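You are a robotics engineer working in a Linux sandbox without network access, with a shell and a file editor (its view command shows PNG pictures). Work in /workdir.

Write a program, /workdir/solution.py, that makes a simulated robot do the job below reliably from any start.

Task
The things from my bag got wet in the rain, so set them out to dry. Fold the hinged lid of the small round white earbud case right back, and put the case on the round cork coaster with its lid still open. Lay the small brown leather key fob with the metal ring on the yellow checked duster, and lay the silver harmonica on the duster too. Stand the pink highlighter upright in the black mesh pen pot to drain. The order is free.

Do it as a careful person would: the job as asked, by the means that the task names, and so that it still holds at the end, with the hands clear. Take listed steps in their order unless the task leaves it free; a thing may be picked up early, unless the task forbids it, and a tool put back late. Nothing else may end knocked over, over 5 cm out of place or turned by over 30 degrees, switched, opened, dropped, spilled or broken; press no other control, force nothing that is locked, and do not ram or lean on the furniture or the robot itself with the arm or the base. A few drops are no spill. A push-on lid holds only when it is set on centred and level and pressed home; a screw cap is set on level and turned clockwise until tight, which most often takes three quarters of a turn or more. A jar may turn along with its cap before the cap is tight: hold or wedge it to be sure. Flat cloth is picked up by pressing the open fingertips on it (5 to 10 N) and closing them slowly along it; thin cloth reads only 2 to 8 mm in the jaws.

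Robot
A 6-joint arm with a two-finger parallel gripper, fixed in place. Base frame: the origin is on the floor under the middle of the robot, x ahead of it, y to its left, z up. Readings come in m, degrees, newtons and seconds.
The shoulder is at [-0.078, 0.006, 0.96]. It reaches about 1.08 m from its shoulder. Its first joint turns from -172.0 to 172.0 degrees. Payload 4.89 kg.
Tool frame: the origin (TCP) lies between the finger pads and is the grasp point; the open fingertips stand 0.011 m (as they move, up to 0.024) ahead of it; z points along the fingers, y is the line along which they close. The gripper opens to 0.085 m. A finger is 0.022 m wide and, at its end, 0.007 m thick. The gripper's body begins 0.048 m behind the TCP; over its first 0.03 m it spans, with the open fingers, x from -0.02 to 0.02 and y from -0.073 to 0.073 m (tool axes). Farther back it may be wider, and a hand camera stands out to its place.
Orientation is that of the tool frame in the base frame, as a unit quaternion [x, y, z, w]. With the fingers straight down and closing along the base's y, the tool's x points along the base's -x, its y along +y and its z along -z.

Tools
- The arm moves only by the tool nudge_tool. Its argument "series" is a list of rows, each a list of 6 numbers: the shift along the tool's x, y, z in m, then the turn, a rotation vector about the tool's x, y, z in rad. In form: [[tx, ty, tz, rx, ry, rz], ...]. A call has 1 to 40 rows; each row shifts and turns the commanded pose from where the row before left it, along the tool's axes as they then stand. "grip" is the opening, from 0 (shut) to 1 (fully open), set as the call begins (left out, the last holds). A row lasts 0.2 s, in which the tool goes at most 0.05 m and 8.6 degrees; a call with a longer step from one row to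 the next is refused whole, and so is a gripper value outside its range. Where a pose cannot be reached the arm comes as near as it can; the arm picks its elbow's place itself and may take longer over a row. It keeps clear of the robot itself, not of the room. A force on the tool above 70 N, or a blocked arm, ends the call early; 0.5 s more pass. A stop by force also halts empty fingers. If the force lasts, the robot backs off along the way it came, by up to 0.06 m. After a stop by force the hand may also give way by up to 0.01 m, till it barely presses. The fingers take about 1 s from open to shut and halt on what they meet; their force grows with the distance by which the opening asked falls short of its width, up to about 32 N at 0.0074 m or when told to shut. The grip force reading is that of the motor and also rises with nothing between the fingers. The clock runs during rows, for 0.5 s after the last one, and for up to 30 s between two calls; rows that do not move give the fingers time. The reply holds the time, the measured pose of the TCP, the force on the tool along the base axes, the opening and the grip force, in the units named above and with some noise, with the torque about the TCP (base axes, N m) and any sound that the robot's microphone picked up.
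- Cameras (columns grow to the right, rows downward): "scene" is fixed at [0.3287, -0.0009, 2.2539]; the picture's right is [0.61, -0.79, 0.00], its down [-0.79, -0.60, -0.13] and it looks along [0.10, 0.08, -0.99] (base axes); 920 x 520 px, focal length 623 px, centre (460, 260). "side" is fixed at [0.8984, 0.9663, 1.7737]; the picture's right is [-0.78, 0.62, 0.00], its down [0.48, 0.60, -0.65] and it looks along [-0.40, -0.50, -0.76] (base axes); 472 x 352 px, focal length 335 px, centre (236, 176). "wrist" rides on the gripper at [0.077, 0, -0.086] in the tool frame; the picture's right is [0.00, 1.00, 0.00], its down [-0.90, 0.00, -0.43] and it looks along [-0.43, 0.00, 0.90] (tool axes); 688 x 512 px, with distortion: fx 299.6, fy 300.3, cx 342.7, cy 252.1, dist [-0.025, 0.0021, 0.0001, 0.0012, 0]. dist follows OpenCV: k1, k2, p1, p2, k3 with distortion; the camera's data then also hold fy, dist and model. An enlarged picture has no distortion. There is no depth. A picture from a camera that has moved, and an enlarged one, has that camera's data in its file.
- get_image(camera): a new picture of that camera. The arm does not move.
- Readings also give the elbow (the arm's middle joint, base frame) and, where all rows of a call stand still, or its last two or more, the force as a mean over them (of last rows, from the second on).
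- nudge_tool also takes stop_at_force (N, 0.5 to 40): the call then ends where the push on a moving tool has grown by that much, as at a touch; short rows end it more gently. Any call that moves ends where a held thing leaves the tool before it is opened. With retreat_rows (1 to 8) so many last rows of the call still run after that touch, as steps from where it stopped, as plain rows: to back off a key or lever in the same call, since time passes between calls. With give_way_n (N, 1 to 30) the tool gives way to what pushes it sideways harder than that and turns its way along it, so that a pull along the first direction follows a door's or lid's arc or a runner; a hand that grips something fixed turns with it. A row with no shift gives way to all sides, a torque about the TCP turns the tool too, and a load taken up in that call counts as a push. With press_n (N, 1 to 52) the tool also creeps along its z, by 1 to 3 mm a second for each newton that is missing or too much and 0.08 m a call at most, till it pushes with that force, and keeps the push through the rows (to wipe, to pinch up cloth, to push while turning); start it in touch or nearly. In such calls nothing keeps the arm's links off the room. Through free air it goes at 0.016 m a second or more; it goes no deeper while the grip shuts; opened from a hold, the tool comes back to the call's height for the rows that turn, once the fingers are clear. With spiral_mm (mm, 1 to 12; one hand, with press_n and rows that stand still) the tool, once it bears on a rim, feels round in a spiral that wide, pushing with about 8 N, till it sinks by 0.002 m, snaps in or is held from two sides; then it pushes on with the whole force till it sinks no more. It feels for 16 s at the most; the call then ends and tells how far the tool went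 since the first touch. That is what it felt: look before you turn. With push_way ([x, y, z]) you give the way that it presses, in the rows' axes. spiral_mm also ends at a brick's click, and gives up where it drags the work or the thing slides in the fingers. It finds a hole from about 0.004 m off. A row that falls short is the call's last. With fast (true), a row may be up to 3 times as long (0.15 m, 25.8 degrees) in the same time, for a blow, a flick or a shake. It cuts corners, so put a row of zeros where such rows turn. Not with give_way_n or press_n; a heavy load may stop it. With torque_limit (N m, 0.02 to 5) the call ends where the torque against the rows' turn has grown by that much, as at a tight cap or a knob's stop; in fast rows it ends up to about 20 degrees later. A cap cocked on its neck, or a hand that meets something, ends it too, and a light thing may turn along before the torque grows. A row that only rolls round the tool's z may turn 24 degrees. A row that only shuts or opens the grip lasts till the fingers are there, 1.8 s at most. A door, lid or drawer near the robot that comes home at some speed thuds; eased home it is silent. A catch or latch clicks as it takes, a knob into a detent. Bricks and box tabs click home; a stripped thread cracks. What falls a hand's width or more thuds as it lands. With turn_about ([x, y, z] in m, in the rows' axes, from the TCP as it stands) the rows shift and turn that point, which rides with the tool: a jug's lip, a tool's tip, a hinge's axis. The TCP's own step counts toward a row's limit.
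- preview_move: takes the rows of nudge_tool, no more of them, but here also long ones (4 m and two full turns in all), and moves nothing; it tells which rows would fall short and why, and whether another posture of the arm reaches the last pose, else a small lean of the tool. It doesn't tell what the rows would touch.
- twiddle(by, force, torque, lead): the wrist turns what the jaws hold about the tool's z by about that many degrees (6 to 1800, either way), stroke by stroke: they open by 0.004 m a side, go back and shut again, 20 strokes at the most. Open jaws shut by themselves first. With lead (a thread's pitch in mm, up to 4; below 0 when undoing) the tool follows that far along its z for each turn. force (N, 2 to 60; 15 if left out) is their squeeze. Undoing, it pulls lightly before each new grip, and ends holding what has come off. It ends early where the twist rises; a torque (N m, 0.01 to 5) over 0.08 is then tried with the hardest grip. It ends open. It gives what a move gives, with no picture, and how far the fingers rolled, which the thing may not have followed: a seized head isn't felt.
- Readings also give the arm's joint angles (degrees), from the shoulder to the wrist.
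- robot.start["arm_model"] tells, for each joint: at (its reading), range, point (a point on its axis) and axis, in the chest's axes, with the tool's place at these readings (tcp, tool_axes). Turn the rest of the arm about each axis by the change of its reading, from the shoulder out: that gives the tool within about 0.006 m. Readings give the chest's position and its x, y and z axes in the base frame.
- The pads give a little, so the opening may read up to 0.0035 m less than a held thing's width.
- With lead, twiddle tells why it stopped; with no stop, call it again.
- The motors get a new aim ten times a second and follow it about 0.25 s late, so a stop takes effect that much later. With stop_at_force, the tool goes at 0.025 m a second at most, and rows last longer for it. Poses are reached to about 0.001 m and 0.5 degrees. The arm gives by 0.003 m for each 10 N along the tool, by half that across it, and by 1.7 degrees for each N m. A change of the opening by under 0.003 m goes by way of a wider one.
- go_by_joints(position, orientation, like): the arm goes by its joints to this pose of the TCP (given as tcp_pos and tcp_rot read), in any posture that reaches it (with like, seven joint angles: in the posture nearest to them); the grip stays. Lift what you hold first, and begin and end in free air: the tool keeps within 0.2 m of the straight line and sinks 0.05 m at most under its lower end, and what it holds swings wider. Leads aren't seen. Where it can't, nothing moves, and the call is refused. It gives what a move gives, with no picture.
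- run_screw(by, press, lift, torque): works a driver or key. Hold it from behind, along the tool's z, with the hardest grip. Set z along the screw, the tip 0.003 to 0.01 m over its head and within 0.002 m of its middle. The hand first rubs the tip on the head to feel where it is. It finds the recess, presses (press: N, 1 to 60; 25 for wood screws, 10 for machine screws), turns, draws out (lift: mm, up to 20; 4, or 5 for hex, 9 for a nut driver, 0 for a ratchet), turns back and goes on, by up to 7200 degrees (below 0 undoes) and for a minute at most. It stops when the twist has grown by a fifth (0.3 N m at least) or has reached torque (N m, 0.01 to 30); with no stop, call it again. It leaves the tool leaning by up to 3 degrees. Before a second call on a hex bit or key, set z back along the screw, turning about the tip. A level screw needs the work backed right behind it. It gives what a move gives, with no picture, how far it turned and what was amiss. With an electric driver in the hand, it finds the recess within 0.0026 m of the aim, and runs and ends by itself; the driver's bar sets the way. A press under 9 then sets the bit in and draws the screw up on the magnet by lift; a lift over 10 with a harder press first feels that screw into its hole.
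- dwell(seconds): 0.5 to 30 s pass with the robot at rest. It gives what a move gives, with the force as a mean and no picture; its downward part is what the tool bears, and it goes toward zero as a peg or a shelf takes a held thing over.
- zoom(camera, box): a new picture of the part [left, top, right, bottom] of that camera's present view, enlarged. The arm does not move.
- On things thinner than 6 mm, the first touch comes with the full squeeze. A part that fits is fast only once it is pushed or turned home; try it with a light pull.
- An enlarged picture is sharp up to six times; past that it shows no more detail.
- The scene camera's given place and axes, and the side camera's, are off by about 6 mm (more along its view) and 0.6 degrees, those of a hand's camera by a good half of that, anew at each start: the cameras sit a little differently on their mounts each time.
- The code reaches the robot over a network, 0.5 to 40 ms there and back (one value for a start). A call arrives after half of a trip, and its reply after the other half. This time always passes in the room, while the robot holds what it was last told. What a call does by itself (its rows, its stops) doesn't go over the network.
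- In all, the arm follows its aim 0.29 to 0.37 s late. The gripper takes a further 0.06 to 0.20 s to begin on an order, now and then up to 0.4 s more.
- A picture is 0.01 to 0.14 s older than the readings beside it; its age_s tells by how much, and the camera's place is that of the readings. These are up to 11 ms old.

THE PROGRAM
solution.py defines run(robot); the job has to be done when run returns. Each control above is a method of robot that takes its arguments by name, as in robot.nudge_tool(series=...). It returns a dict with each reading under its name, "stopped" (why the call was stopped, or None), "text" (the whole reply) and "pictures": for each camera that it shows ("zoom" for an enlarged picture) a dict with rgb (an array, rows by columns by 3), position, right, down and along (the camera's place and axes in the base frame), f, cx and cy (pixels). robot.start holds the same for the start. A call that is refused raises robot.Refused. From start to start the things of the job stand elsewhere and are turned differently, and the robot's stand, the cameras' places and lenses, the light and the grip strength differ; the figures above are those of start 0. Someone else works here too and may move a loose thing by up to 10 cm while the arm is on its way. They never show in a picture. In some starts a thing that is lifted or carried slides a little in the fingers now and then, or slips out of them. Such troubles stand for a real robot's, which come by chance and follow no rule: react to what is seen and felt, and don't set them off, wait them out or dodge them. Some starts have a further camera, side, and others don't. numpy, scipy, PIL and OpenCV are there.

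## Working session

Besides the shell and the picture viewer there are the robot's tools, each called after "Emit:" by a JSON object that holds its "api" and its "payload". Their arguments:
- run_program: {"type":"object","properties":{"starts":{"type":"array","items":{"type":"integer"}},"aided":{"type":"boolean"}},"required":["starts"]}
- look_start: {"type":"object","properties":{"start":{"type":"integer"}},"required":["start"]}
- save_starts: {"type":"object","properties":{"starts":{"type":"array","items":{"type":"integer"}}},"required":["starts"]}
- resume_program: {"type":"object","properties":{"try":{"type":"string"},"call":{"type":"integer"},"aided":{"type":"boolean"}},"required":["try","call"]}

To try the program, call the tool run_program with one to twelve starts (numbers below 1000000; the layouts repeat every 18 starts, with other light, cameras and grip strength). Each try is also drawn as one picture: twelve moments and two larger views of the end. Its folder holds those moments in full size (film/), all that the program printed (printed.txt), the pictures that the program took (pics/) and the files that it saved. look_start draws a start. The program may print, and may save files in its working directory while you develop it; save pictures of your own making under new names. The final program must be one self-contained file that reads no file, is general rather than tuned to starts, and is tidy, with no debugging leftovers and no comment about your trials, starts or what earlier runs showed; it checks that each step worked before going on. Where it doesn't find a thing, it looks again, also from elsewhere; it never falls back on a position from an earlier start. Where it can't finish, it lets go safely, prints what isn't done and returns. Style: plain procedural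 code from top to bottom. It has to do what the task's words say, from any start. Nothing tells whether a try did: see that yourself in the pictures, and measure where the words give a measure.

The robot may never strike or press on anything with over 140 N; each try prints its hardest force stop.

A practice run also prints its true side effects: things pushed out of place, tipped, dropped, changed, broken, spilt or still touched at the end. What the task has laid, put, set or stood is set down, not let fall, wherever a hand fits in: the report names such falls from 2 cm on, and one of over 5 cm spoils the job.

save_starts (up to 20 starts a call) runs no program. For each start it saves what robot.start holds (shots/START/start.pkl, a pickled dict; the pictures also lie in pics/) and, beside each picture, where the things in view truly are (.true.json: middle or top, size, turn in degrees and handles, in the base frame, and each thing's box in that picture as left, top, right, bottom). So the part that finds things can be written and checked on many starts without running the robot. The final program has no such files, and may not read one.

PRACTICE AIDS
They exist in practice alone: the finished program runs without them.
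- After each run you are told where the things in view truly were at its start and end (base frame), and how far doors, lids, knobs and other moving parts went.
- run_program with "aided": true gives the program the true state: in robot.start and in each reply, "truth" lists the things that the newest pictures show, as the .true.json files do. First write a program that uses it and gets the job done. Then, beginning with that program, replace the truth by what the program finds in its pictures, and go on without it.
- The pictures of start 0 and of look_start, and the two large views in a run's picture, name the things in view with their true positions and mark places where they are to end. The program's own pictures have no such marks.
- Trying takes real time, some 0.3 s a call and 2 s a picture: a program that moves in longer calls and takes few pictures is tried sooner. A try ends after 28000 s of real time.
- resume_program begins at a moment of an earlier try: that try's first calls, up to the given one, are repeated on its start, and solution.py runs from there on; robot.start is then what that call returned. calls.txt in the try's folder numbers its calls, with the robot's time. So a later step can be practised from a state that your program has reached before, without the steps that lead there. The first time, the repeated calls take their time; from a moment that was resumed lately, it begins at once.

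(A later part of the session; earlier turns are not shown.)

```bash
cd /workdir/dev && cat p5_move.py p6_look.py
```

```text
# ---------------------------------------------------------------- the arm

ARM_RADIUS = 0.06


def in_work_area(points):
    """Whether points lie in the part of the desk that the arm can work on."""
    offset = np.moveaxis(points - world.base, -1, 0)
    return (np.abs(np.hypot(offset[0], offset[1]) - 0.72) < 0.38) & (np.abs(heading(offset) - 50) < 45)


def arm_pose(joints):
    """The tool's pose at these joint angles, and each joint's axis and place."""
    model, pose = world.arm, shift(world.chest)
    axes, places = [], []
    for axis, point, angle in zip(model["axis"], np.array(model["point"]), joints - model["at"]):
        axes.append(pose[:3, :3] @ axis)
        places.append(moved(pose, point))
        pose = pose @ turn(axis, angle, point)
    tool = shift(model["tcp"])
    tool[:3, :3] = np.transpose(model["tool_axes"])
    return pose @ tool, np.array(axes), np.array(places)


def joints_for(pose, spare=1.0, seed=None):
    """The joint angles, elbow up, for a pose; None if they are not `spare` within their limits."""
    bearing = heading(pose[:3, 3] - world.base) - 8
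    joints = np.array([bearing, 30, 0, 85, 115, 90, wrapped(bearing + 180 - heading(pose[:3, 0]))]
                      if seed is None else seed, float)
    for _ in range(30):
        reached, axes, places = arm_pose(joints)
        error = np.r_[(pose - reached)[:3, 3], 0.3 * reached[:3, :3] @ twist(reached, pose)]
        if np.linalg.norm(error) < 5e-4:
            joints[6] = wrapped(joints[6]) if seed is None else joints[6]
            room = np.minimum(joints - (-160, -13, -9, 7, -30, 12, -173),
                              (160, 105, 9, 145, 240, 168, 173) - joints)
            return joints if (room > spare * np.array([5, 4, 0, 12, 5, 8, 6])).all() else None
        slopes = np.c_[np.cross(axes, reached[:3, 3] - places), 0.3 * axes].T
        change = np.degrees(slopes.T @ np.linalg.solve(slopes @ slopes.T + 1e-4 * np.eye(6), error))
        joints += change * min(1, 20 / np.abs(change).max())
    return None


def arm_clearance(room, joints):
    """How far the forearm and the wrist stay above what is under them."""
    pose, _, places = arm_pose(joints)
    chain = np.vstack([places[3:6], moved(pose, -0.242 * Z)])
    points = np.vstack([np.linspace(a, b, 5) for a, b in zip(chain, chain[1:])])
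    return (points[:, 2] - room.far[cells(points)]).min() - ARM_RADIUS


def take_readings(reply):
    world.tcp = shift(reply["tcp_pos"])
    world.tcp[:3, :3] = Rotation.from_quat(reply["tcp_rot"]).as_matrix()
    world.joints = np.array(reply["joint angles"])
    world.width = reply["width"]


def between(a, b, share, turn_share=None):
    rotation = turn(twist(a, b), np.degrees(share if turn_share is None else turn_share))
    return shift((b - a)[:3, 3] * share) @ a @ rotation


def rows_through(poses):
    return [np.r_[a[:3, :3].T @ (b - a)[:3, 3], twist(a, b)].tolist() for a, b in zip(poses, poses[1:])]


def follow(robot, path, step=0.04, pause=0, **options):
    """Move the tool through the poses of a path; tell whether it got to the end."""
    poses = [world.aim]
    for goal in path:
        start = poses[-1]
        distance, angle = gap(start, goal)
        count = int(max(distance / step, angle / 8)) + 1
        poses += [between(start, goal, (k + 1) / count) for k in range(count)]
    poses += poses[-1:] * pause
    for first in range(1, len(poses), 40):
        leg = [world.aim] + poses[first:first + 40]
        reply = robot.nudge_tool(series=rows_through(leg), **options)
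        take_readings(reply)
        distance, angle = gap(leg[-1], world.tcp)
        if reply["stopped"] or distance > 0.008 or angle > 3 or "out of reach" in reply["text"]:
            # Rows are relative to the commanded pose, so find out where that was left.
            passed = [between(a, b, share) for a, b in zip(leg, leg[1:]) for share in np.linspace(0, 1, 21)]
            nearest = min(passed, key=lambda pose: np.dot(gap(pose, world.tcp), (1000, 1)))
            on_path = np.dot(gap(nearest, world.tcp), (1000, 1)) < 4
            log("short", reply["stopped"], on_path, distance, angle, reply["wrist_force"], [l for l in reply["text"].split("\n") if "reach" in l or "sound" in l or "heard" in l])  #DEV
            world.aim, world.steady = (nearest, world.steady) if on_path else (world.tcp, 1)
            return False
        world.aim = leg[-1]
        if gap(leg[0], leg[-1])[0] > 0.02:
            world.steady += 1
            world.aim = between(world.aim, world.tcp, 0.3, 1 / world.steady)
    return True


def set_opening(robot, opening, pause=2):
    take_readings(robot.nudge_tool(series=[[0.0] * 6] * pause, grip=float(min(1, opening / FULL_OPENING))))


def lower_to(robot, pose, force=4):
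    """Feel the way to a pose; tell whether something was touched before it."""
    return not follow(robot, [pose], step=0.004, stop_at_force=force)


def press_down(robot, force):
    """Bear straight down with a force for a moment."""
    take_readings(robot.nudge_tool(series=[[0.0] * 6] * 8, press_n=force, push_way=(-world.aim[2, :3]).tolist()))
    world.aim = shift(Z * (world.tcp[2, 3] - 0.0003 * force - world.aim[2, 3])) @ world.aim


def routes(room, goal):
    """Paths to a pose that clear the obstacles, the best first.

    A load is taken round things rather than over them, and stays over the desk.
    """
    end = joints_for(goal, 0)
    if end is None:
        return []
    points = hand_points(round(world.width + 0.002, 2))
    load = np.zeros(3)
    if world.held:
        load = world.held.pose[:3, 3]
        points = np.vstack([points, moved(world.held.pose, load_points(world.held))])
    count = int(np.clip(max(gap(world.aim, goal)[0] / 0.02, np.abs(end - world.joints).max() / 7), 4, 36))
    shares = np.linspace(0, 1, count)
    plain = [arm_pose(world.joints + (end - world.joints) * share)[0] for share in shares]
    plain[0], plain[-1] = world.aim, goal
    aside = unit(np.cross(Z, (goal - world.aim)[:3, 3] + 1e-6 * X))
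    bends = itertools.product(np.linspace(-0.16, 0.16, 9), np.linspace(-0.08, 0.08, 5)) if world.held else [(0, 0)]
    desk = ndimage.binary_erosion(ndimage.binary_closing(world.solid, iterations=3), iterations=9)
    found = []
    for (bow, wave), inward in itertools.product(bends, (0, 0.05, -0.05, 0.12)):
        path = np.array(plain)
        path[:, :3, 3] += np.outer(bow * np.sin(np.pi * shares) + wave * np.sin(2 * np.pi * shares), aside)
        path[:, :3, 3] -= unit((path[:, :3, 3] - world.base) * (1, 1, 0)) * inward * np.sin(np.pi * shares)[:, None]
        swept = points @ path[:, :3, :3].transpose(0, 2, 1) + path[:, None, :3, 3]
        needed = path[:, 2, 3] + (room.near[cells(swept)] + 0.02 - swept[..., 2]).max(1)
        needed = ndimage.maximum_filter1d(needed, 3)
        if not world.held:
            needed = np.maximum(needed, path[:, 2, 3])
        path[:, 2, 3] = np.minimum(np.maximum.accumulate(needed), np.maximum.accumulate(needed[::-1])[::-1])
        track = path[:, :3, :3] @ load + path[:, :3, 3]
        risk = 1
        if world.held:
            risk = (1 + 25 * (track[:, 2] - world.desk) + 12 * ~desk[cells(track)]
                    + 6 * (room.near[cells(track)] > world.desk + 0.012))[1:]
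        found.append(((np.linalg.norm(np.diff(track, axis=0), axis=1) * risk).sum(), list(path) + [goal]))
    return [path for _, path in sorted(found, key=lambda route: route[0])]


def can_follow(room, path):
    joints = world.joints
    for pose in path:
        joints = joints_for(pose, 0, joints)
        if joints is None or arm_clearance(room, joints) < 0.004:
            return False
    return True


def travel(robot, goal, **options):
    """Bring the tool to a pose in free air."""
    room = surroundings()
    for path in itertools.islice((path for path in routes(room, goal) if can_follow(room, path)), 8):
        preview = robot.preview_move(series=rows_through([world.aim] + path))
        if "short by" not in preview["text"]:
            if not follow(robot, path, 0.03 if world.held else 0.045, pause=2, **options):
                raise RuntimeError("the arm was stopped on its way")
            return
        log("preview", preview["text"])  #DEV
    raise RuntimeError("there is no clear way for the arm")


# ---------------------------------------------------------------- looking

def hand_view(robot, points=None, past_load=True):
    """A picture of the hand camera; with points, an enlarged one of the part that shows them."""
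    if points is None:
        view = as_view(robot.get_image(camera="wrist")["pictures"]["wrist"])
    else:
        spots = pixels(world.camera, moved(world.camera_tcp @ np.linalg.inv(world.tcp), points))
        size = np.array(world.camera.clear.shape[::-1])
        half = size / 2 * np.clip((np.ptp(spots, axis=0) / size).max(), 1 / 6, 0.9)
        middle = np.clip((spots.min(0) + spots.max(0)) / 2, half, size - half)
        box = [int(edge) for edge in np.r_[middle - half, middle + half]]
        view = as_view(robot.zoom(camera="wrist", box=box)["pictures"]["zoom"])
    remount(view, world.mount)
    for piece in finger_blocks(world.width) + [corners(0.038, 0.04, 0.001) - 0.066 * Z]:
        blank_out(view, moved(world.tcp, piece))
    if world.held and past_load:
        blank_out(view, moved(world.tcp @ world.held.pose, load_points(world.held)))
    keep(view)  #DEV
    return view


def camera_at(eye, yaw, pitch=0, roll=0):
    """The tool pose that puts the hand camera at a point; `yaw` is the side on which it rides."""
    return shift(eye) @ turn(Z, yaw) @ POINTING_DOWN @ turn(X, roll) @ turn(Y, pitch) @ shift(-CAMERA)


def on_arc(bearing, radius, height):
    return np.r_[world.base[:2], world.desk + height] + turn(Z, bearing)[:3, 0] * radius


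def sweep(robot, bearings, radius, height, outward):
    """Pictures from an arc round the robot, with the picture's long side across the arc."""
    side = 1 if bearings[-1] > bearings[0] else -1
    views = []
    for bearing in bearings:
        eye = on_arc(bearing, radius, height)
        travel(robot, camera_at(eye, bearing + 90 * side, 10, -outward * side), grip=1)
        views.append(hand_view(robot))
    return views


def tilted_views(robot):
    """Pictures with the hand camera turned and tilted in all directions."""
    views = []
    for number, bearing in enumerate(np.linspace(70, 30, 9)):
        way = np.radians(100 * number)
        travel(robot, camera_at(on_arc(bearing, 0.58, 0.44), bearing + 90 + 22 * number,
                                12 + 26 * np.cos(way), 25 * np.sin(way)))
        views.append(hand_view(robot))
    return views


def survey(robot):
    """Look over the desk; calibrate the hand camera and measure the desk's height the first time."""
    rows = [sweep(robot, np.linspace(90, 10, 10), 0.62, 0.5, 20),
            sweep(robot, np.linspace(20, 90, 12), 0.76, 0.4, 0)]
    if not world.overview:
        world.wood = wood_shade(rows[0] + rows[1])
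        world.mount = camera_mount(rows[0] + rows[1] + tilted_views(robot))
        for view in rows[0] + rows[1]:
            remount(view, world.mount)
    points = surface_points(stereo_pairs(rows[0]) + stereo_pairs(rows[1]))
    if not world.overview:
        levels = []
        for view in rows[1]:
            some = points[None, ::len(points) // 30000 + 1]
            rgb, shown = sample(view, some)
            levels.append(some[shown & (np.abs(shades(rgb) - world.wood) < (0.04, 0.05, 0.3)).all(2), 2])
        world.desk = np.median(np.concatenate(levels))
        log("desk", world.desk, world.wood)  #DEV
    world.heights[:] = 0
    add_to_map(points)
    clear_known_things()
    world.overview = rows[0] + rows[1]
    return world.overview


def viewpoints(spot, slant):
    """Three poses from which the hand camera looks down on a spot; none if it is out of reach."""
    bearing = heading(spot - world.base)
    for extra, side in itertools.product((0, 5, -5, 10, -10, 15, -15, 20, -20, 25, 30), (180, 100, 260)):
        frame = shift(spot) @ turn(Z, bearing + side)
        back = 0.39 * np.tan(np.radians(9 + slant + extra))
        poses = [camera_at(moved(frame, np.array([back + x, y, 0.39])), bearing + side, -slant - extra)
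                 for x, y in ((-0.025, -0.05), (0.05, 0), (-0.025, 0.05))]
        if all(joints_for(pose) is not None for pose in poses):
            return poses
    return []


def scan(robot, name, spot, slant=0):
    """Look at a spot from three sides: whole pictures, enlarged ones and the surface points."""
    poses = viewpoints(spot, slant)
    if not poses:
        raise RuntimeError(f"the hand camera cannot be brought over the {name}")
    half = {FOB: 0.055, CASE: 0.065}.get(name, 0.085)
    frame = shift(spot + Z * LOOKS[name].top / 2) @ turn(Z, heading(spot - world.base))
    seen = SimpleNamespace(wide=[], close=[])
    for pose in poses:
        travel(robot, pose)
        if world.width < FULL_OPENING - 0.005 and not world.held:
            set_opening(robot, FULL_OPENING, 1)
        seen.wide.append(hand_view(robot))
        if name != DUSTER:
            seen.close.append(hand_view(robot, moved(frame, corners(half, half, 0))))
    seen.points = surface_points(stereo_pairs(seen.wide + seen.wide[:1]))
    return seen


def ground_level(points, body):
    """The height of what a body stands on, from the low surface points round it."""
    around = footprint(body, 0.024) & ~footprint(body, 0.008)
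    levels = points[around[cells(points)] & (np.abs(points[:, 2] - world.desk - 0.003) < 0.008), 2]
    return np.median(levels) if len(levels) > 30 else world.desk


def colour_shares(name, views, fit):
    """How well the views have a thing's colour within its outline, and just outside it."""
    body = {FOB: leather() / 1000, POT: ring(0.0385, 0.004)}.get(name, body_points(name, fit.lid))
    within, around = [np.zeros(1)], [np.zeros(1)]
    for view in views:
        zones = np.zeros_like(view.clear)
        for zone, margin in enumerate((0.016, 0.005, 0), 1):
            grown = np.vstack(moved(fit.pose, body) + ring(margin, 0, 8)[:, None])
            cv2.fillConvexPoly(zones, cv2.convexHull(np.int32(pixels(view, grown))), zone)
        within.append(likeness(name, view.rgb[zones * view.clear == 3], world.wood))
        around.append(likeness(name, view.rgb[zones * view.clear == 1], world.wood))
    return np.concatenate(within).mean(), np.concatenate(around).mean()


def believable(name, views, fit):
    within, around = colour_shares(name, views, fit)
    log("fit", name, fit.pose[:3, 3], heading(fit.pose[:3, 0]), "lean %.0f" % lean(fit.pose[:3, 2]), "lid", fit.lid, "around %.2f" % around, "score %.2f" % fit.score, "colour %.2f" % within, error(name, fit))  #DEV
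    sketch(name, views, fit)  #DEV
    return fit.score + (within - around) / 4 > 0.6 and (within > 0.12 or fit.score > 0.7)


def fit_duster(views, spot):
    """The duster's middle and outline, if the views show it whole near a spot."""
    step = 0.002
    grid = level_grid(spot, 280, step)
    yellow = mosaic(views, grid, lambda rgb: likeness(DUSTER, rgb, world.wood))
    patches, _ = ndimage.label(cv2.GaussianBlur(yellow, (0, 0), 2) > 0.4)
    sizes = np.bincount(patches.ravel(), minlength=2)[1:]
    cloth = ndimage.binary_fill_holes(patches == sizes.argmax() + 1)
    log("duster", cloth.sum() * step ** 2, grid[cloth].mean(0))  #DEV
    if cloth.sum() * step ** 2 < 0.025 or np.linalg.norm(grid[cloth].mean(0) - spot) > 0.04:
        return None
    return SimpleNamespace(pose=shift(grid[cloth].mean(0)), lid=0,
                           outline=grid[cloth & ~ndimage.binary_erosion(cloth)])


def fit_thing(name, seen, spot):
    """A thing's pose in a scan of a spot, or None if it is not there."""
    if name == DUSTER:
        return fit_duster(seen.wide, spot)
    fits = []
    for fallen in (False, True) if name == CASE else (False,):
        for pose, lid, doubt in rough_fits(name, seen.close, spot, resting_poses(name, fallen), 0.04):
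            level = ground_level(seen.points, moved(pose, body_points(name, lid)))
            sight = seen.close[1].eye - pose[:3, 3]
            pose = shift(sight * (level - spot[2]) / sight[2]) @ pose
            fit = refined(name, seen.close, pose, lid, ANYHOW if fallen else ON_DESK)
            fits.append((fit.score - doubt, fit))
        fit = max(fits, key=lambda entry: entry[0])[1]
        if fit.score > 0.72:
            break
    return fit if believable(name, seen.close, fit) else None


def further_views(robot, nearby):
    """One set of pictures after another in which to search for a thing."""
    if nearby:
        yield nearby
    else:
        yield world.overview
    yield survey(robot)
    yield [as_view(robot.get_image(camera="scene")["pictures"]["scene"], fixed=True)]


def note_place(name, pose):
    world.last_place[name] = np.r_[middle_of(name, pose)[:2], world.desk + 0.002]


def look_for(robot, name, spot):
    """Scan a spot for a thing and note it down if it is there."""
    seen = scan(robot, name, spot)
    seen.fit = fit_thing(name, seen, spot)
    if seen.fit:
        world.things[name] = seen.fit
        world.measured.add(name)
        note_place(name, seen.fit.pose)
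    add_to_map(seen.points)
    clear_known_things()
    return seen


def locate(robot, name):
    """Find and measure a thing: where it was last, else near there, else anywhere."""
    if name in world.measured:
        return
    tried, nearby = [], []
    if name in world.last_place:
        seen = look_for(robot, name, world.last_place[name])
        if seen.fit:
            return
        nearby = seen.wide
        world.things.pop(name, None)
    for views in further_views(robot, nearby):
        for spot in likely_spots(name, views):
            if sum(np.linalg.norm(spot - other) < 0.02 for other in tried) < 2 and viewpoints(spot, 0):
                tried.append(spot)
                if look_for(robot, name, spot).fit:
                    return
    raise LookupError(f"the {name} was not found")


def still_there(robot, name):
    """Check from where the hand now is that a thing has not been moved, and correct its place."""
    thing = world.things[name]
    if name == DUSTER:
        rgb, shown = sample(hand_view(robot), level_grid(thing.pose[:3, 3], 35, 0.005))
        log("duster there", shown.mean(), (likeness(DUSTER, rgb[shown], world.wood) > 0.3).mean())  #DEV
        return shown.any() and (likeness(DUSTER, rgb[shown], world.wood) > 0.3).mean() > 0.7
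    margin = corners(0.015, 0.015, 0)[:, None]
    views = [hand_view(robot, np.vstack(thing_points(name) + margin))]
    fit = refined(name, views, thing.pose, thing.lid, ON_DESK)
    believable(name, views, fit)  #DEV
    if fit.score < 0.48 or gap(fit.pose, thing.pose)[0] > 0.006:
        return False
    world.things[name] = fit
    return True


def pivots(held):
    """The poses, in the tool's frame, into which a held thing may swing between the pads."""
    contact = Z * (fingertip(world.width) - 0.007)
    return np.array([turn(Y, angle, contact) @ held.pose for angle in range(-90, 91, 5)])


def fit_in_hand(view, held):
    """How a held thing sits in the tool's frame, from a picture of the hand camera."""
    # The search runs in a frame that has the thing at its origin and the camera straight above.
    middle = moved(world.tcp, Z * fingertip(world.width))
    up = unit(view.eye - middle)
    across = unit(np.cross(world.tcp[:3, 1], up))
    frame = shift(middle)
    frame[:3, :3] = np.c_[across, np.cross(up, across), up]
    frame = shift(Z * LOOKS[held.name].level) @ np.linalg.inv(frame)
    view.eye, view.axes, tool = moved(frame, view.eye), frame[:3, :3] @ view.axes, frame @ world.tcp
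    ways = [(poses, held.lid, 0.04) for poses in np.array_split(tool @ pivots(held), 12)]
    guesses = [(tool @ held.pose, held.lid, 0)] + rough_fits(held.name, [view], np.zeros(3), ways, 0.016)
    fits = [(refined(held.name, [view], pose, lid, IN_HAND[held.name]), doubt) for pose, lid, doubt in guesses]
    fit = max(fits, key=lambda entry: entry[0].score - entry[1])[0]
    fit.pose = np.linalg.inv(tool) @ fit.pose
    return fit
```

```bash
cd /workdir/dev && cat p2_pics.py p3_fit.py p4_map.py p9_dev.py
```

```text
# ---------------------------------------------------------------- pictures

def as_view(picture, fixed=False):
    """A picture with its camera; pixel centres lie on whole numbers."""
    lens = np.array([[picture["f"], 0, picture["cx"] - 0.5],
                     [0, picture.get("fy", picture["f"]), picture["cy"] - 0.5], [0, 0, 1]])
    return SimpleNamespace(
        rgb=np.ascontiguousarray(picture["rgb"], np.uint8), lens=lens, fixed=fixed,
        dist=np.array(picture.get("dist", np.zeros(5)), float), eye=np.array(picture["position"], float),
        axes=np.c_[picture["right"], picture["down"], picture["along"]],
        clear=np.ones(picture["rgb"].shape[:2], np.uint8))


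def remount(view, mount):
    """Correct a view for the way the camera really sits on the hand."""
    view.eye = view.eye + view.axes @ mount[:3]
    view.axes = view.axes @ cv2.Rodrigues(mount[3:])[0]


def pixels(view, points):
    seen = (points - view.eye) @ view.axes
    depth = np.maximum(seen[..., 2], 1e-3)
    x, y = np.clip(seen[..., 0] / depth, -3, 3), np.clip(seen[..., 1] / depth, -3, 3)
    k1, k2, p1, p2, k3 = view.dist
    r2 = x * x + y * y
    gain = 1 + r2 * (k1 + r2 * (k2 + r2 * k3))
    x, y = (x * gain + 2 * p1 * x * y + p2 * (r2 + 2 * x * x),
            y * gain + 2 * p2 * x * y + p1 * (r2 + 2 * y * y))
    return np.float32(np.stack([x, y], -1) * view.lens.diagonal()[:2] + view.lens[:2, 2])


def rays(view, spots):
    """The directions, in the camera's axes, in which pixels look."""
    flat = cv2.undistortPoints(np.float64(spots).reshape(-1, 1, 2), view.lens, view.dist).reshape(-1, 2)
    return unit(np.c_[flat, np.ones(len(flat))])


def sample(view, grid):
    """The colours that a view shows at a grid of points, and where it does show them."""
    spots = pixels(view, grid)
    return (cv2.remap(view.rgb, spots, None, cv2.INTER_LINEAR, borderMode=cv2.BORDER_REPLICATE),
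            cv2.remap(view.clear, spots, None, cv2.INTER_NEAREST) > 0)


def level_grid(centre, count, step):
    run = (np.arange(count) - count // 2) * step
    return centre + run[None, :, None] * X + run[:, None, None] * Y


def edge_field(rgb, blur, soft):
    """Edges as complex numbers: strength from 0 to 1, at twice the gradient's angle."""
    smooth = cv2.GaussianBlur(np.log(np.float32(rgb) + 40), (0, 0), blur)
    slope = (cv2.Sobel(smooth, -1, 1, 0) + 1j * cv2.Sobel(smooth, -1, 0, 1)) / 8
    field = (slope ** 2).mean(2)
    size = np.sqrt(np.abs(field))
    return np.complex64(field / ((size + 1e-6) * np.hypot(cv2.dilate(size, np.ones((3, 3))), soft)))


def blurred(field, sigma):
    return cv2.GaussianBlur(field.real, (0, 0), sigma) + 1j * cv2.GaussianBlur(field.imag, (0, 0), sigma)


def blank_out(view, points):
    """Mark what a convex body hides in a view as not seen."""
    spots = pixels(view, points)
    cv2.fillConvexPoly(view.clear, cv2.convexHull(np.int32(spots)), 0)


def shades(rgb):
    """The logarithms of red over green, of green over blue, and of green."""
    red, green, blue = np.moveaxis(np.log(np.float32(rgb) + 8), -1, 0)
    return np.stack([red - green, green - blue, green], -1)


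def wood_shade(views):
    """The shade of the bare desk, against which all colours are judged."""
    rgb = np.vstack([view.rgb[::4, ::4].reshape(-1, 3) for view in views])
    light = rgb[(rgb[:, 1] >= np.percentile(rgb[:, 1], 75)) & (rgb[:, 0] < 252)]
    return np.median(shades(light if len(light) else rgb), 0)


def looks(level, top, tint, spread, lightness):
    return SimpleNamespace(level=level, top=top, tint=tint, spread=spread, lightness=lightness)


# The height at which a thing's outline lies, its full height, and its shades less those of the desk.
LOOKS = {
    CASE: looks(0.04, 0.066, (-0.09, -0.18), (0.09, 0.09), (-0.7, 2)),
    FOB: looks(0.005, 0.008, (0.05, -0.04), (0.08, 0.1), (-1.6, -0.2)),
    HARMONICA: looks(0.012, 0.028, (-0.04, -0.08), (0.13, 0.17), (-2, 2)),
    PEN: looks(0.008, 0.017, (0.26, -0.25), (0.14, 0.11), (-1.2, 2)),
    COASTER: looks(0.006, 0.006, (0.16, 0.22), (0.1, 0.13), (-1, 2)),
    POT: looks(0.096, 0.099, (-0.04, -0.1), (0.1, 0.15), (-3, -0.2)),
    DUSTER: looks(0.002, 0.004, (0.14, 0.66), (0.2, 0.28), (-1, 2)),
}


def likeness(name, rgb, wood):
    """How well each pixel has a thing's colour, and not that of the bare desk, from 0 to 1."""
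    look, shade = LOOKS[name], shades(rgb) - np.float32(wood)
    off = (shade[..., :2] - np.float32(look.tint)) ** 2 @ np.float32(look.spread) ** -2
    off_desk = shade ** 2 @ np.float32([0.06, 0.1, 0.3]) ** -2
    lit = (look.lightness[0] < shade[..., 2]) & (shade[..., 2] < look.lightness[1])
    return lit / (1 + off ** 2) * (1 - 1 / (1 + off_desk ** 2))


# ---------------------------------------------------------------- measuring a thing

ON_DESK, ANYHOW = (1, 1, 0, 0, 0, 1, 1), (1,) * 7
IN_HAND = {PEN: (1, 1, 1, 0, 1, 1, 0), CASE: (1, 1, 1, 1, 1, 1, 0)}


@functools.cache
def resting_poses(name, fallen=False):
    """The ways in which a thing may rest on the level z = 0: (poses at all headings, lid's angle, doubt)."""
    if name == CASE and fallen:
        kinds = [(turn(-Y, tilt), lid, 0.03) for tilt, lid in ((50, LID_OPEN), (58, LID_OPEN), (64, 80))]
        kinds += [(turn(-Y, 75) @ turn(Z, side), lid, 0.03) for side in np.arange(22.5, 360, 45) for lid in (8, 30)]
    elif name == CASE:
        kinds = [(np.eye(4), lid, 0) for lid in (10, 30, 55, 80, LID_OPEN)]
    else:
        kinds = [(turn(X, roll), 0, 0.06 * (roll > 0)) for roll in {FOB: (0, 180), HARMONICA: (0, 90)}.get(name, (0,))]
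    yaws = {CASE: range(0, 360, 10), FOB: range(0, 360, 6), HARMONICA: range(0, 180, 3),
            PEN: range(0, 360, 3)}.get(name, (0,))
    ways = []
    for attitude, lid, doubt in kinds:
        lowest = moved(attitude, body_points(name, lid))[:, 2].min() * (name != POT)
        rest = shift(-np.r_[middle_of(name, attitude)[:2], lowest]) @ attitude
        ways.append(([turn(Z, yaw) @ rest for yaw in yaws], lid, doubt))
    return ways


def rarity(ways):
    """Weights for edges, by their flat directions, such that short ends count as much as long sides."""
    doubled = (unit(ways) @ (1, 1j)) ** 2
    weights = 1 / (1.1 + (doubled * np.conj(doubled.mean())).real)
    return weights / weights.sum()


def edge_stencil(name, pose, lid, eye, centre, count, step):
    """The spectrum of a thing's edges as an eye sees them on a level grid round `centre`."""
    points, ways, _ = visible_edges(name, pose, lid, eye)
    both = np.stack([points, points + ways * 1e-4]) - eye
    flat = (eye + both * (centre[2] - eye[2]) / both[..., 2:] - centre)[..., :2] / step
    way = unit(flat[1] - flat[0])
    cell = np.round(flat[0]).astype(int) % count
    stencil = np.zeros((count, count), np.complex64)
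    np.add.at(stencil, (cell[:, 1], cell[:, 0]), -(way @ (1, 1j)) ** 2 * rarity(way))
    return np.conj(fft.fft2(stencil))


def rough_fits(name, views, spot, ways, reach):
    """The best few of the resting poses, each moved to where it matches within `reach` of a spot."""
    count, step = (160, 0.001) if name in (CASE, FOB) else (192, 0.0013)
    centre = spot + Z * LOOKS[name].level
    fine = level_grid(centre - (X + Y) * step / 4, 2 * count, step / 2)
    spectra = []
    for view in views:
        rgb, shown = sample(view, fine)
        field = edge_field(rgb, 1, 0.03) * ndimage.binary_erosion(shown, iterations=3)
        spectra.append(fft.fft2(blurred(field, 2).reshape(count, 2, count, 2).mean((1, 3))))
    offsets = level_grid(np.zeros(3), count, step)
    within = np.linalg.norm(offsets, axis=2) <= reach
    best = []
    for rests, lid, doubt in ways:
        fits = []
        for pose in shift(spot) @ rests:
            match = fft.ifft2(sum(spectrum * edge_stencil(name, pose, lid, view.eye, centre, count, step)
                                  for view, spectrum in zip(views, spectra))).real[within]
            fits.append((match.max(), shift(offsets[within][match.argmax()]) @ pose, lid, doubt))
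        for _ in range(2 if name == CASE else 3):
            if fits:
                best.append(max(fits, key=lambda fit: fit[0]))
                fits = [fit for fit in fits if gap(fit[1], best[-1][1])[1] > 25]
    return [fit[1:] for fit in sorted(best, key=lambda fit: -fit[0])[:12]]


def edge_profiles(view, points, ways, offsets):
    """How strongly a picture shows each edge at offsets across it, and the way across."""
    if not hasattr(view, "edges"):
        field = edge_field(view.rgb, 1, 0.025)
        view.edges = np.dstack([field.real, field.imag])
    across = unit(np.cross(ways, points - view.eye))
    way = unit(pixels(view, points + ways * 1e-3) - pixels(view, points))
    wanted = -(way[:, 0] + 1j * way[:, 1]) ** 2
    spots = pixels(view, points[:, None] + across[:, None] * offsets[:, None])
    field = cv2.remap(view.edges, spots, None, cv2.INTER_LINEAR)
    field = field[..., 0] + 1j * field[..., 1]
    agreement = np.maximum((field * np.conj(wanted)[:, None]).real, 0) / (np.abs(field) + 1e-6)
    shown = cv2.remap(view.clear, spots, None, cv2.INTER_NEAREST).all(1)
    return np.abs(field) * agreement ** 3, across, shown


def refined(name, views, pose, lid, free, widths=(2, 1.5, 1, 0.7, 0.5, 0.4, 0.4)):
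    """Pull a thing's edge model on to the pictures' edges, ever more narrowly (widths in mm).

    `free` marks what may change: x, y, z, the turns about them, and the lid.
    """
    arm = 0.03
    for width in np.array(widths) / 1000:
        offsets = np.linspace(-3, 3, 31) * width
        profiles, levers = [], []
        for view in views:
            points, ways, on_lid = visible_edges(name, pose, lid, view.eye)
            profile, across, shown = edge_profiles(view, points, ways, offsets)
            swing = np.cross(points - moved(pose, HINGE), across) @ -pose[:3, 1] * on_lid
            profiles.append(profile[shown])
            levers.append(np.c_[across, np.cross(points - pose[:3, 3], across) / arm, swing / arm][shown])
        profiles, levers = np.vstack(profiles), np.vstack(levers) * free
        if len(levers) < 25:
            return SimpleNamespace(pose=pose, lid=lid, score=0.0)
        change = np.zeros(7)
        for _ in range(8):
            pull = profiles ** 3 * np.exp(-0.5 * ((offsets - (levers @ change)[:, None]) / width) ** 2)
            weight = pull.max(1) / (pull.max(1) + 0.03)
            aim = pull @ offsets / (pull.sum(1) + 1e-9)
            change = np.linalg.solve(levers.T * weight @ levers + 0.05 * np.eye(7), levers.T @ (weight * aim))
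        pose = shift(change[:3]) @ turn(change[3:6] / arm, np.degrees(1), pose[:3, 3]) @ pose
        lid = np.clip(lid + np.degrees(change[6] / arm), 0, LID_OPEN + 3)
    score = (profiles * (np.abs(offsets - (levers @ change)[:, None]) < 0.0006)).max(1) @ rarity(levers[:, :2])
    return SimpleNamespace(pose=pose, lid=lid, score=float(score))


# ---------------------------------------------------------------- spotting a thing

def mosaic(views, grid, measure):
    """A measure of the pictures on a grid, as a mean over the views that show each point."""
    total, seen = 0, 0.3
    for view in views:
        rgb, shown = sample(view, grid)
        total, seen = total + measure(rgb) * shown, seen + shown
    return total / seen


def likely_spots(name, views):
    """The places at which the views show a thing's colour and outline, the likeliest first."""
    count, step = 800, 0.0016
    wood = wood_shade(views) if views[0].fixed else world.wood
    middle = np.mean([view.eye + view.axes[:, 2] * 0.2 for view in views], 0)
    foot = np.r_[middle[:2], world.desk + 0.002]
    grid, level = level_grid(foot, count, step), Z * LOOKS[name].level
    # The pot's colour is that of its floor, which shows through the mesh.
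    colour = mosaic(views, grid + level * (name != POT), lambda rgb: likeness(name, rgb, wood))
    radius = {DUSTER: 0.05, COASTER: 0.02, POT: 0.015}.get(name, 0.006)
    score = cv2.GaussianBlur(colour, (0, 0), radius / step)
    if name != DUSTER:
        edges = mosaic(views, grid + level, lambda rgb: edge_field(rgb, 0.6, 0.04))
        spectrum = fft.fft2(blurred(np.complex64(edges), 0.7))
        match = 0
        for rests, lid, _ in resting_poses(name):
            for pose in shift(foot) @ rests[::3 if name == CASE else 2]:
                stencil = edge_stencil(name, pose, lid, foot + Z, foot + level, count, step)
                match = np.maximum(match, fft.ifft2(spectrum * stencil).real)
        score *= match * (1.05 - cv2.GaussianBlur(colour, (0, 0), (0.03 + radius) / step))
    standing = ndimage.median_filter(world.heights, 5)[cells(grid)]
    if name not in (COASTER, DUSTER, POT):
        score /= 1 + (np.maximum(standing - LOOKS[name].top, 0) / 0.012) ** 2
    score *= in_work_area(grid)
    spots = []
    while len(spots) < 4 and score.max() > (0.4 if name == DUSTER else 0.04):
        spots.append(grid[np.unravel_index(score.argmax(), score.shape)].copy())
        log("spot", name, spots[-1], score.max())  #DEV
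        score[np.linalg.norm(grid - spots[-1], axis=2) < 0.04 + 2 * radius] = 0
    return spots


# ---------------------------------------------------------------- calibration and the height map

CELL, CELLS, MAP_CORNER = 0.004, 650, -1.3


def camera_mount(views):
    """The hand camera's offset and turn on its mount: those that make matched features' rays meet."""
    sift = cv2.SIFT_create(1200, contrastThreshold=0.02, enable_precise_upscale=True)
    features = []
    for view in views:
        grey = cv2.cvtColor(view.rgb, cv2.COLOR_RGB2GRAY)
        keys, codes = sift.detectAndCompute(grey, cv2.erode(view.clear, np.ones((25, 25))))
        features.append((rays(view, [key.pt for key in keys]), codes))
    pairs, sights = [], []
    for i, j in itertools.combinations(range(len(views)), 2):
        if np.linalg.norm(views[i].eye - views[j].eye) < 0.45:
            for best, second in cv2.BFMatcher().knnMatch(features[i][1], features[j][1], k=2):
                if best.distance < 0.7 * second.distance:
                    pairs.append((i, j))
                    sights.append((features[i][0][best.queryIdx], features[j][0][best.trainIdx]))
    pairs, sights = np.array(pairs), np.array(sights)
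    axes, eyes = np.array([view.axes for view in views]), np.array([view.eye for view in views])
    usual = np.repeat([0.004, 0.006], 3)

    def misses(mount):
        between = np.diff((eyes + axes @ mount[:3])[pairs], axis=1)
        ways = np.einsum("nkij,nkj->nki", (axes @ cv2.Rodrigues(mount[3:])[0])[pairs], sights)
        skew = (between[:, 0] * np.cross(ways[:, 0], ways[:, 1])).sum(1)
        return np.r_[300 * skew / np.linalg.norm(np.cross(between, ways), axis=(1, 2)), mount / usual / 4]

    mount = np.zeros(6)
    for scale in (2, 0.25):
        mount = least_squares(misses, mount, loss="cauchy", f_scale=scale, x_scale=usual).x
    log("mount", mount * 1000, len(pairs), np.median(abs(misses(mount))))  #DEV
    return mount


def stereo_pair(a, b):
    """What two views from the same height both show: its points, and their heights as the first sees them."""
    base = np.linalg.norm((b.eye - a.eye)[:2])
    along = (b.eye - a.eye) * (1, 1, 0) / base
    height = a.eye[2] - world.desk
    step, span, half = height / 245, 128, 240
    middle = (a.eye + b.eye) / 2 + (a.axes[:, 2] - 0.3 * a.axes[:, 1]) * height
    grid = (np.r_[middle[:2], world.desk] + np.arange(-half - span, half)[None, :, None] * step * along
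            + np.arange(-half, half)[:, None, None] * step * np.cross(Z, along))
    (left, in_left), (right, in_right) = sample(a, grid), sample(b, grid)
    in_left, in_right = [ndimage.binary_erosion(shown, iterations=5) for shown in (in_left, in_right)]
    left, right = np.log(np.float32(left) + 25), np.log(np.float32(right) + 25)
    right += np.median((left - right)[in_left & in_right], 0)
    left, right = [np.uint8(np.clip((picture - 3.2) * 100, 0, 255)) for picture in (left, right)]
    matcher = cv2.StereoSGBM_create(-12, span, 5, P1=400, P2=2400, disp12MaxDiff=1, preFilterCap=31,
                                    uniquenessRatio=12, speckleWindowSize=50, speckleRange=1,
                                    mode=cv2.STEREO_SGBM_MODE_HH)
    parallax = matcher.compute(left, right) / 16
    row, column = np.nonzero((parallax > -11) & in_left)
    parallax = parallax[row, column]
    twin = np.clip(np.round(column - parallax).astype(int), 0, grid.shape[1] - 1)
    alike = in_right[row, twin] & (np.abs(np.int16(left[row, column]) - right[row, twin]).max(1) < 25)
    row, column, apart = row[alike], column[alike], parallax[alike, None] * step
    points = grid[row, column] + (a.eye - grid[row, column]) * apart / (base + apart)
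    levels = np.full(left.shape[:2], np.nan, np.float32)
    levels[row, column] = points[:, 2]
    return SimpleNamespace(points=points[(row + column) % 2 == 0], levels=levels, eye=a.eye,
                           corner=grid[0, 0].copy(), axes=np.c_[np.cross(Z, along), along] / step)


def stereo_pairs(views):
    return [stereo_pair(a, b) for a, b in zip(views, views[1:])]


def surface_points(pairs):
    """The points that several stereo pairs agree on, and that few others look right through."""
    points = np.vstack([pair.points for pair in pairs])
    agree, deny = 0, 0
    for pair in pairs:
        sight = points - pair.eye
        on_desk = pair.eye - pair.corner + sight * ((pair.corner - pair.eye)[2] / sight[:, 2:])
        cell = np.clip(np.round(on_desk @ pair.axes).astype(int), 0, np.array(pair.levels.shape) - 1)
        above = points[:, 2] - pair.levels[cell[:, 0], cell[:, 1]]
        agree, deny = agree + (np.abs(above) < 0.004), deny + (above > 0.02)
    return points[(agree >= 2) & (deny < agree - 1)]


def cells(points):
    index = np.clip(np.round((points[..., :2] - MAP_CORNER) / CELL).astype(int), 0, CELLS - 1)
    return index[..., 1], index[..., 0]


def add_to_map(points):
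    np.maximum.at(world.heights, cells(points), points[:, 2] - world.desk)
    world.solid[cells(points[points[:, 2] > world.desk - 0.004])] = True


def footprint(points, margin):
    """The cells under a convex body and within a margin of it."""
    covered = np.zeros((CELLS, CELLS), np.uint8)
    cv2.fillConvexPoly(covered, cv2.convexHull(np.int32(np.c_[cells(points)[::-1]])), 1)
    return widened(covered, margin) > 0


def widened(heights, margin):
    size = 2 * round(margin / CELL) + 1
    return cv2.dilate(heights, cv2.getStructuringElement(cv2.MORPH_ELLIPSE, (size, size)))


def thing_points(name):
    thing = world.things[name]
    return thing.outline if name == DUSTER else moved(thing.pose, body_points(name, thing.lid))


def clear_known_things():
    """Take the things of the job out of the height map: their models stand for them."""
    for name in world.things.keys() - {DUSTER}:
        under = footprint(thing_points(name), 0.012) & (world.heights < LOOKS[name].top + 0.016)
        world.heights[under | footprint(thing_points(name), 0.02 if name == POT else 0.004)] = 0


def obstacles(*ignored):
    """The heights above the desk of all that stands on it, but for the named things."""
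    heights = np.where(world.heights > 0.011, world.heights, 0)
    # What is taller than a mug may go on, and spread out, above what the camera saw of it.
    tall = cv2.blur(np.float32(heights > 0.125), (5, 5)) > 0.2
    heights = np.maximum(heights, widened(np.float32(tall), 0.028) * 0.24)
    for name in world.things.keys() - {DUSTER, *ignored}:
        points = thing_points(name)
        heights = np.maximum(heights, footprint(points, 0) * (points[:, 2].max() - world.desk))
    return np.float32(heights)


def surroundings(*ignored):
    """The obstacles, made ready for asking how far something stays from them."""
    heights = obstacles(*ignored)
    lowest = cv2.erode(heights, np.ones((3, 3)))
    points = [np.zeros((1, 3))]
    for depth in np.arange(0, heights.max(), CELL):
        row, column = np.nonzero((heights > 0) & (heights - depth >= lowest))
        points.append(np.c_[column * CELL + MAP_CORNER, row * CELL + MAP_CORNER,
                            world.desk + heights[row, column] - depth])
    return SimpleNamespace(tops=world.desk + heights, tree=cKDTree(np.vstack(points)),
                           near=world.desk + widened(heights, 0.016),
                           far=world.desk + widened(heights, ARM_RADIUS))


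def clearance(room, points):
    """The least distance of points from the obstacles, up to 0.03; negative inside one."""
    tops = room.tops[cells(points)]
    depth = np.where(tops > world.desk + 0.001, tops - points[:, 2], -1).max()
    return -depth if depth > 0 else min(0.03, room.tree.query(points, distance_upper_bound=0.03)[0].min())




import pickle, time, os
_L = open("log.txt", "w"); _T = {}; _K = []; _S = []; _t = [0, 0]; _first = {}
def _f(a):
    if isinstance(a, np.ndarray): return str(np.round(a.astype(float), 4 if abs(a).max() < 3 else 1).tolist()).replace(" ", "")
    if isinstance(a, (float, np.floating)): return "%.4g" % a
    return str(a)
def log(*a): print("#%d %.0fs" % tuple(_t), *map(_f, a), file=_L, flush=True)
def _case(T):
    t, l = T[CASE], T[CASE + " lid"]; y = -unit(np.array(l['axis'], float)); c = np.array(t['centre'])
    a = unit(np.cross(y, (.3, .2, .9))); B = np.eye(4); B[:3, :3] = np.c_[a, y, np.cross(a, y)]
    Ps = [shift(c) @ B @ turn(Y, k) @ shift(-.0135 * Z) for k in np.arange(0, 360, .5)]
    return min(Ps, key=lambda P: np.linalg.norm(moved(P, HINGE) - l['pivot']) ** 2 * 1e6 + (lean(P[:3, 2]) - t['tilt']) ** 2)
def _true(n):
    t = _T[n]; P = shift(t['centre']) @ turn(Z, t['yaw'])
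    if n == CASE and t['tilt'] > 1: return _case(_T)
    return P @ {CASE: shift([0, 0, -.0135]) @ turn(Z, -90), FOB: shift([0, .013, 0]), COASTER: shift([0, 0, -.003]), POT: shift([0, 0, -.049])}.get(n, np.eye(4))
def error(n, fit):
    if n not in _T: return ""
    P = _true(n)
    return "ERR " + _f(np.round((fit.pose - P)[:3, 3] * 1000, 1)) + " %.1f tilt %s" % (wrapped(heading(fit.pose[:3, 0]) - heading(P[:3, 0])) * (n not in (POT, COASTER)), _T[n]['tilt']) + (" lid %s" % _T.get(CASE + " lid", {}).get("now") if n == CASE else "")
def keep(view):
    d = dict(vars(view)); d['rgb'] = cv2.imencode('.jpg', view.rgb, [1, 97, cv2.IMWRITE_JPEG_SAMPLING_FACTOR, cv2.IMWRITE_JPEG_SAMPLING_FACTOR_444])[1]; d['clear'] = cv2.imencode('.png', view.clear)[1]
    d.update(call=_t[0], tcp=world.tcp, width=world.width, truth=dict(_T), held=world.held and dict(vars(world.held)), things={k: dict(vars(v)) for k, v in world.things.items()}); _K.append(d)
def sketch(n, views, f, size=240):
    v = views[0]; uv = pixels(v, visible_edges(n, f.pose, f.lid, v.eye)[0])
    c = (uv.min(0) + uv.max(0)) / 2; k = size / (1.3 * np.ptp(uv, axis=0).max())
    im = v.rgb.copy(); im[..., 2][v.clear == 0] |= 96
    im = cv2.warpAffine(im, np.array([[k, 0, size / 2 - k * c[0]], [0, k, size / 2 - k * c[1]]]), (size, size))
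    for p in (uv - c) * k + size / 2: cv2.circle(im, tuple(np.int32(p * 8)), 5, (0, 255, 0), -1, cv2.LINE_AA, 3)
    cv2.putText(im, "#%d %.2f" % (_t[0], f.score), (3, 14), 0, .5, (0, 255, 255), 1); _S.append(im)
def inhand(robot, tag):
    h = world.held; world.held = None
    v = hand_view(robot, np.vstack(moved(world.tcp @ h.pose, load_points(h)) + corners(.012, .012, .012)[:, None])); world.held = h; _K[-1]['held'] = dict(vars(h)); _K[-1]['tag'] = tag
    f = SimpleNamespace(pose=world.tcp @ h.pose, lid=h.lid, score=0)
    log("inhand", tag, world.width, error(h.name, f))
    if tag == "arrived": sketch(h.name, [v], f)
class _Proxy:
    def __init__(s, r): s.r = r; s.start = r.start; s.Refused = r.Refused; s.note(r.start)
    def note(s, r):
        _t[1] = r.get("t", _t[1])
        for t in r.get("truth") or []:
            n = t["name"]
            if n in _T and n != "aa battery" and "lid" not in n and np.linalg.norm(np.subtract(t["centre"], _T[n]["centre"])) > .006 and not (getattr(world, "held", None) and world.held.name == n) and (n in getattr(world, "things", {}) or n not in getattr(world, "handled", ())):
                log("MOVED", n, _T[n]["centre"], _T[n].get("yaw"), t["centre"], t.get("yaw"), t.get("tilt"), "last seen", _T[n]["call"], "tcp", world.tcp[:3, 3])
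            _T[n] = dict(t, call=_t[0])
        for l in r["text"].split("\n"):
            if "sound" in l or "hear" in l or "thud" in l: log("SOUND", l)
        return r
    def __getattr__(s, k):
        def call(**kw):
            _t[0] += 1
            if _t[0] > 2500: raise SystemError("too many calls")
            return s.note(getattr(s.r, k)(**kw))
        return call
_run = run
def run(robot):
    try: _run(_Proxy(robot))
    finally:
        log("cpu", time.process_time(), "undone", world.undone, {n: (_T[n]["centre"], _T[n]["tilt"]) for n in GOALS if n in _T})
        pickle.dump(dict(views=_K, world={k: v for k, v in vars(world).items() if k not in ("overview",)}), open("data.pkl", "wb"))
        _S.extend([np.zeros((240, 240, 3), np.uint8)] * (-len(_S) % 8))
        if _S: cv2.imwrite("fits.jpg", np.vstack([np.hstack(_S[i:i + 8]) for i in range(0, len(_S), 8)])[..., ::-1])
        h = obstacles(); c = cv2.applyColorMap(np.uint8(np.sqrt(np.clip(h / .25, 0, 1)) * 255), cv2.COLORMAP_TURBO); c[~world.solid & (h == 0)] = 128
        cv2.imwrite("map.png", cv2.resize(c[310:620, 290:600][::-1], None, fx=2, fy=2, interpolation=cv2.INTER_NEAREST))
```

```bash
cd /workdir/dev && cat lib.py ed.py rep.py mkx.py vf.sh; cat x6.py; ls
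```

```text
import glob,pickle,sys,time
src=''.join(open(f).read() for f in sorted(glob.glob('/workdir/dev/p[0-8]_*.py')))
exec(compile(src,'sol','exec'))
open('/tmp/sol_concat.py','w').write(src)
np.set_printoptions(precision=4,suppress=True,linewidth=170)
def log(*a): print(*a)
def error(*a): return ''
def sketch(*a): pass
from common import save,grid as tile
def load_run(d):
    D=pickle.load(open(glob.glob(f'/workdir/runs/{d}*/data.pkl')[0],'rb'))
    vars(world).update(D['world'])
    return D['views']
def V(d):
    v=SimpleNamespace(**d); v.rgb=cv2.imdecode(d['rgb'],1); v.clear=cv2.imdecode(d['clear'],0); return v
def true_pose(n,T):
    t=T[n]; P=shift(t['centre'])@turn(Z,t['yaw'])
    return P@{CASE: shift([0,0,-.0135])@turn(Z,-90),FOB:shift([0,.013,0]),COASTER:shift([0,0,-.003]),POT:shift([0,0,-.049])}.get(n,np.eye(4))
def unmount(v,m):
    v.axes=v.axes@cv2.Rodrigues(-m[3:])[0]; v.eye=v.eye-v.axes@m[:3]
def crop(v,pts,size=300,k0=1.25,over=None):
    uv=pixels(v,pts); c=(uv.min(0)+uv.max(0))/2; k=size/(k0*np.ptp(uv,axis=0).max())
    im=cv2.warpAffine(v.rgb,np.array([[k,0,size/2-k*c[0]],[0,k,size/2-k*c[1]]]),(size,size),flags=cv2.INTER_CUBIC)
    if over is not None:
        for p in (pixels(v,over)-c)*k+size/2: cv2.circle(im,tuple(np.int32(p*8)),5,(0,255,0),-1,cv2.LINE_AA,3)
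    return im
def scan_at(D,call):
    ds=[d for d in D if call-12<d['call']<=call][-6:]
    return SimpleNamespace(wide=[V(d) for d in ds[0::2]],close=[V(d) for d in ds[1::2]],truth=ds[-1]['truth'])
def fits_in(run):
    import re
    out=[];last=0
    for l in open(glob.glob(f'/workdir/runs/{run}*/log.txt')[0]):
        if l[0]!='#': continue
        m=re.match(r'#(\d+) \S+ fit (\D+) (\[\S+\]).*score (\S+) colour (\S+)(?: ERR \[(\S+)\] (\S+))?',l); c=int(l.split()[0][1:])
        if m: out.append(SimpleNamespace(call=c,name=m[2],pos=np.array(eval(m[3])),score=float(m[4]),ok=bool(m[6]) and np.linalg.norm(eval(m[6]))<8,scan=c-last>=10,line=l))
        last=c
    return out
def overview(D):
    vs=[V(d) for d in D[:22]]
    for v in vs: remount(v,world.mount)
    return vs
def mapim(h=None):
    h = obstacles() if h is None else h; c = cv2.applyColorMap(np.uint8(np.sqrt(np.clip(h / .25, 0, 1)) * 255), cv2.COLORMAP_TURBO); c[~world.solid & (h == 0)] = 128
    return cv2.resize(c[340:590, 340:580][::-1,:,::-1], None, fx=1.6, fy=1.6, interpolation=cv2.INTER_NEAREST)
exec(open('/workdir/dev/p9_dev.py').read().split('def _true(')[0].split('flush=True)')[1])
def with_points(s):
    s.points=surface_points(stereo_pairs(s.wide+s.wide[:1])); return s
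true_case=_case
def sub(f,a,b,n=1):
    s=open('/workdir/dev/'+f).read()
    assert s.count(a)>=1,(f,a)
    assert n!=1 or s.count(a)==1,(f,a,s.count(a))
    open('/workdir/dev/'+f,'w').write(s.replace(a,b))
def setdef(f,name,text):
    import re
    s=open('/workdir/dev/'+f).read()
    m=re.search(r'^def %s\(.*?(?=\n\n\n|\Z)'%name,s,re.S|re.M); assert m,(f,name)
    t=text.strip('\n')
    s=s[:m.start()]+t+s[m.end():] if t else s[:m.start()]+s[m.end()+3:]
    if not s.endswith('\n'): s+='\n'
    open('/workdir/dev/'+f,'w').write(s)
import sys,glob,re
for pat in sys.argv[1:]:
  for f in sorted(glob.glob(f'/workdir/runs/{pat}*/log.txt')):
    print('==',f.split('/')[-2]); L=open(f).read().split('\n')
    print('  grasps',''.join(l.split()[3][0].upper() if 'highl' not in l else 'P' for l in L if re.match(r'#\S+ \S+ grasp ',l)),'swings',sum(' swing ' in l for l in L),'spots',sum(' spot ' in l for l in L), [l.split(' {')[0] for l in L if ' cpu ' in l])
    for l in L:
        if re.search('TROUBLE|SLID|SOUND|preview|Error',l) or ('MOVED' in l and 'earbud' not in l) or (' short ' in l and 'as much as was asked' not in l): print('  ',l[:170])
import sys,glob,pickle,base64,zlib,numpy as np
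run,exp=sys.argv[1:3]
w=pickle.load(open(glob.glob(f'/workdir/runs/{run}*/data.pkl')[0],'rb'))['world']
w={k:w[k] for k in 'mount desk wood arm chest base camera camera_tcp heights solid things last_place'.split()}
w['camera'].rgb=None; w['heights']=np.float32(np.round(w['heights']*1000)/1000)
src=''.join(open(f).read() for f in sorted(glob.glob('/workdir/dev/p[0-9]_*.py')))
src+='''
import base64,zlib
def begin(robot):
    vars(world).update(pickle.loads(zlib.decompress(base64.b64decode(%r))))
    take_readings(robot.dwell(seconds=.5)); world.aim, world.steady = world.tcp, 3
    world.overview=[]; world.held, world.handled, world.measured = None, set(), set(); world.undone={}
'''%base64.b64encode(zlib.compress(pickle.dumps(w)))+open(exp).read()+'\n_run=exp\n'
open('/workdir/solution.py','w').write(src); compile(src,'s','exec'); print(len(src))
grep -hE "s (V[0-9]|F[0-9]) " ../runs/$1*/log.txt | cut -d' ' -f3- | sed -E 's/^(F[0-9] t [0-9]+).*/=> \1/; s/ aim.*//' | paste -sd' ' | sed 's/ V\([0-9]\)/\nV\1/g' | sort -s -k1,1
def exp(robot):
    begin(robot); room=surroundings(CASE,COASTER) ; home=shift([.351,.460,.756])@turn(Z,-90); rng=np.random.default_rng(3)
    def tr(tag):
        r=robot.dwell(seconds=.5)
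        robot.get_image(camera="wrist"); t=_T[CASE]; P=_true(CASE); log(tag,'t',t['tilt'],'l',_T[CASE+' lid']['now'],'w',world.width,'g',r['finger_force'],'f',r['wrist_force'][2],'z %.1f'%(r['tcp_pos'][2]*1000-780))
        world.things[CASE]=SimpleNamespace(pose=P,lid=_T[CASE+' lid']['now']); return world.things[CASE]
    def go(T): follow(robot,[shift(.05*Z)@T,T],step=.025,pause=1,grip=.056/.085)
    c=tr('now'); c.pose[2,3]=.756; poses=lid_swings(c.pose,c.lid)[0][1]
    go(poses[0]); set_opening(robot,.042,1); set_opening(robot,.033,3); follow(robot,[shift(-.02*k/20*Y)@p for k,p in enumerate(poses)],pause=1); tr('swung'); set_opening(robot,.056,5)
    c=tr('now')
    for k in range(36):
        var=k%3
        if lean(c.pose[:3,2])<20:
            set_opening(robot,0,3); follow(robot,[shift(.003*Z)@c.pose@turn(-Y,14,HEEL)@np.linalg.inv(c.pose)@world.aim]); set_opening(robot,.056,6); c=tr('tip')
        rise(robot,.05)
        T=shift(rng.uniform(-.0015,.0015,3))@grasps(CASE)[0][1]
        go(T); set_opening(robot,.044,1)
        set_opening(robot,0,3); hd=as_held(CASE,world.tcp)
        e=rng.uniform(-3,3,2)*(.6,1)
        T=home@turn(X,e[0])@turn(Y,e[1])@np.linalg.inv(hd.pose); follow(robot,[shift(.015*Z)@world.aim,shift(.015*Z)@T,shift(.006*Z)@T]); t=lower_to(robot,shift(-.008*Z)@T,3)
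        w=world.width
        if w<.03: return
        if var==0: press_down(robot,9); press_down(robot,4)
        elif var==1:
            press_down(robot,5); set_opening(robot,w-.003,3); press_down(robot,7)
        else:
            press_down(robot,20)
            take_readings(robot.nudge_tool(series=[[0.0]*6]*12,press_n=20,give_way_n=1,push_way=(-world.aim[2,:3]).tolist())); world.aim=world.tcp
            press_down(robot,3)
        tr('V%d %.0f %.0f'%(var,*e))
        set_opening(robot,w+.005,4); set_opening(robot,.054,4); c=tr('F%d'%var); world.aim=world.tcp if var==2 else placed_at(world.aim,world.tcp[:3,3])
a.py
ba.py
base.py
build.sh
c1.py
c10.py
c2.py
c3.py
c4.py
c5.py
c6.py
c7.py
c8.py
c9.py
cal.py
col.py
collect_old.py
common.py
dump.py
e1.py
ed.py
lib.py
mkx.py
p0_head.py
p1_shapes.py
p2_pics.py
p3_fit.py
p4_map.py
p5_move.py
p6_look.py
p7_jobs.py
p9_dev.py
prof.py
rep.py
shape.py
st.py
stats.py
t1.py
t2.py
t3.py
t4.py
t5.py
t6.py
t7.py
t8.py
t9.py
v.py
vf.sh
x1.py
x2.py
x3.py
x4.py
x5.py
x6.py
```

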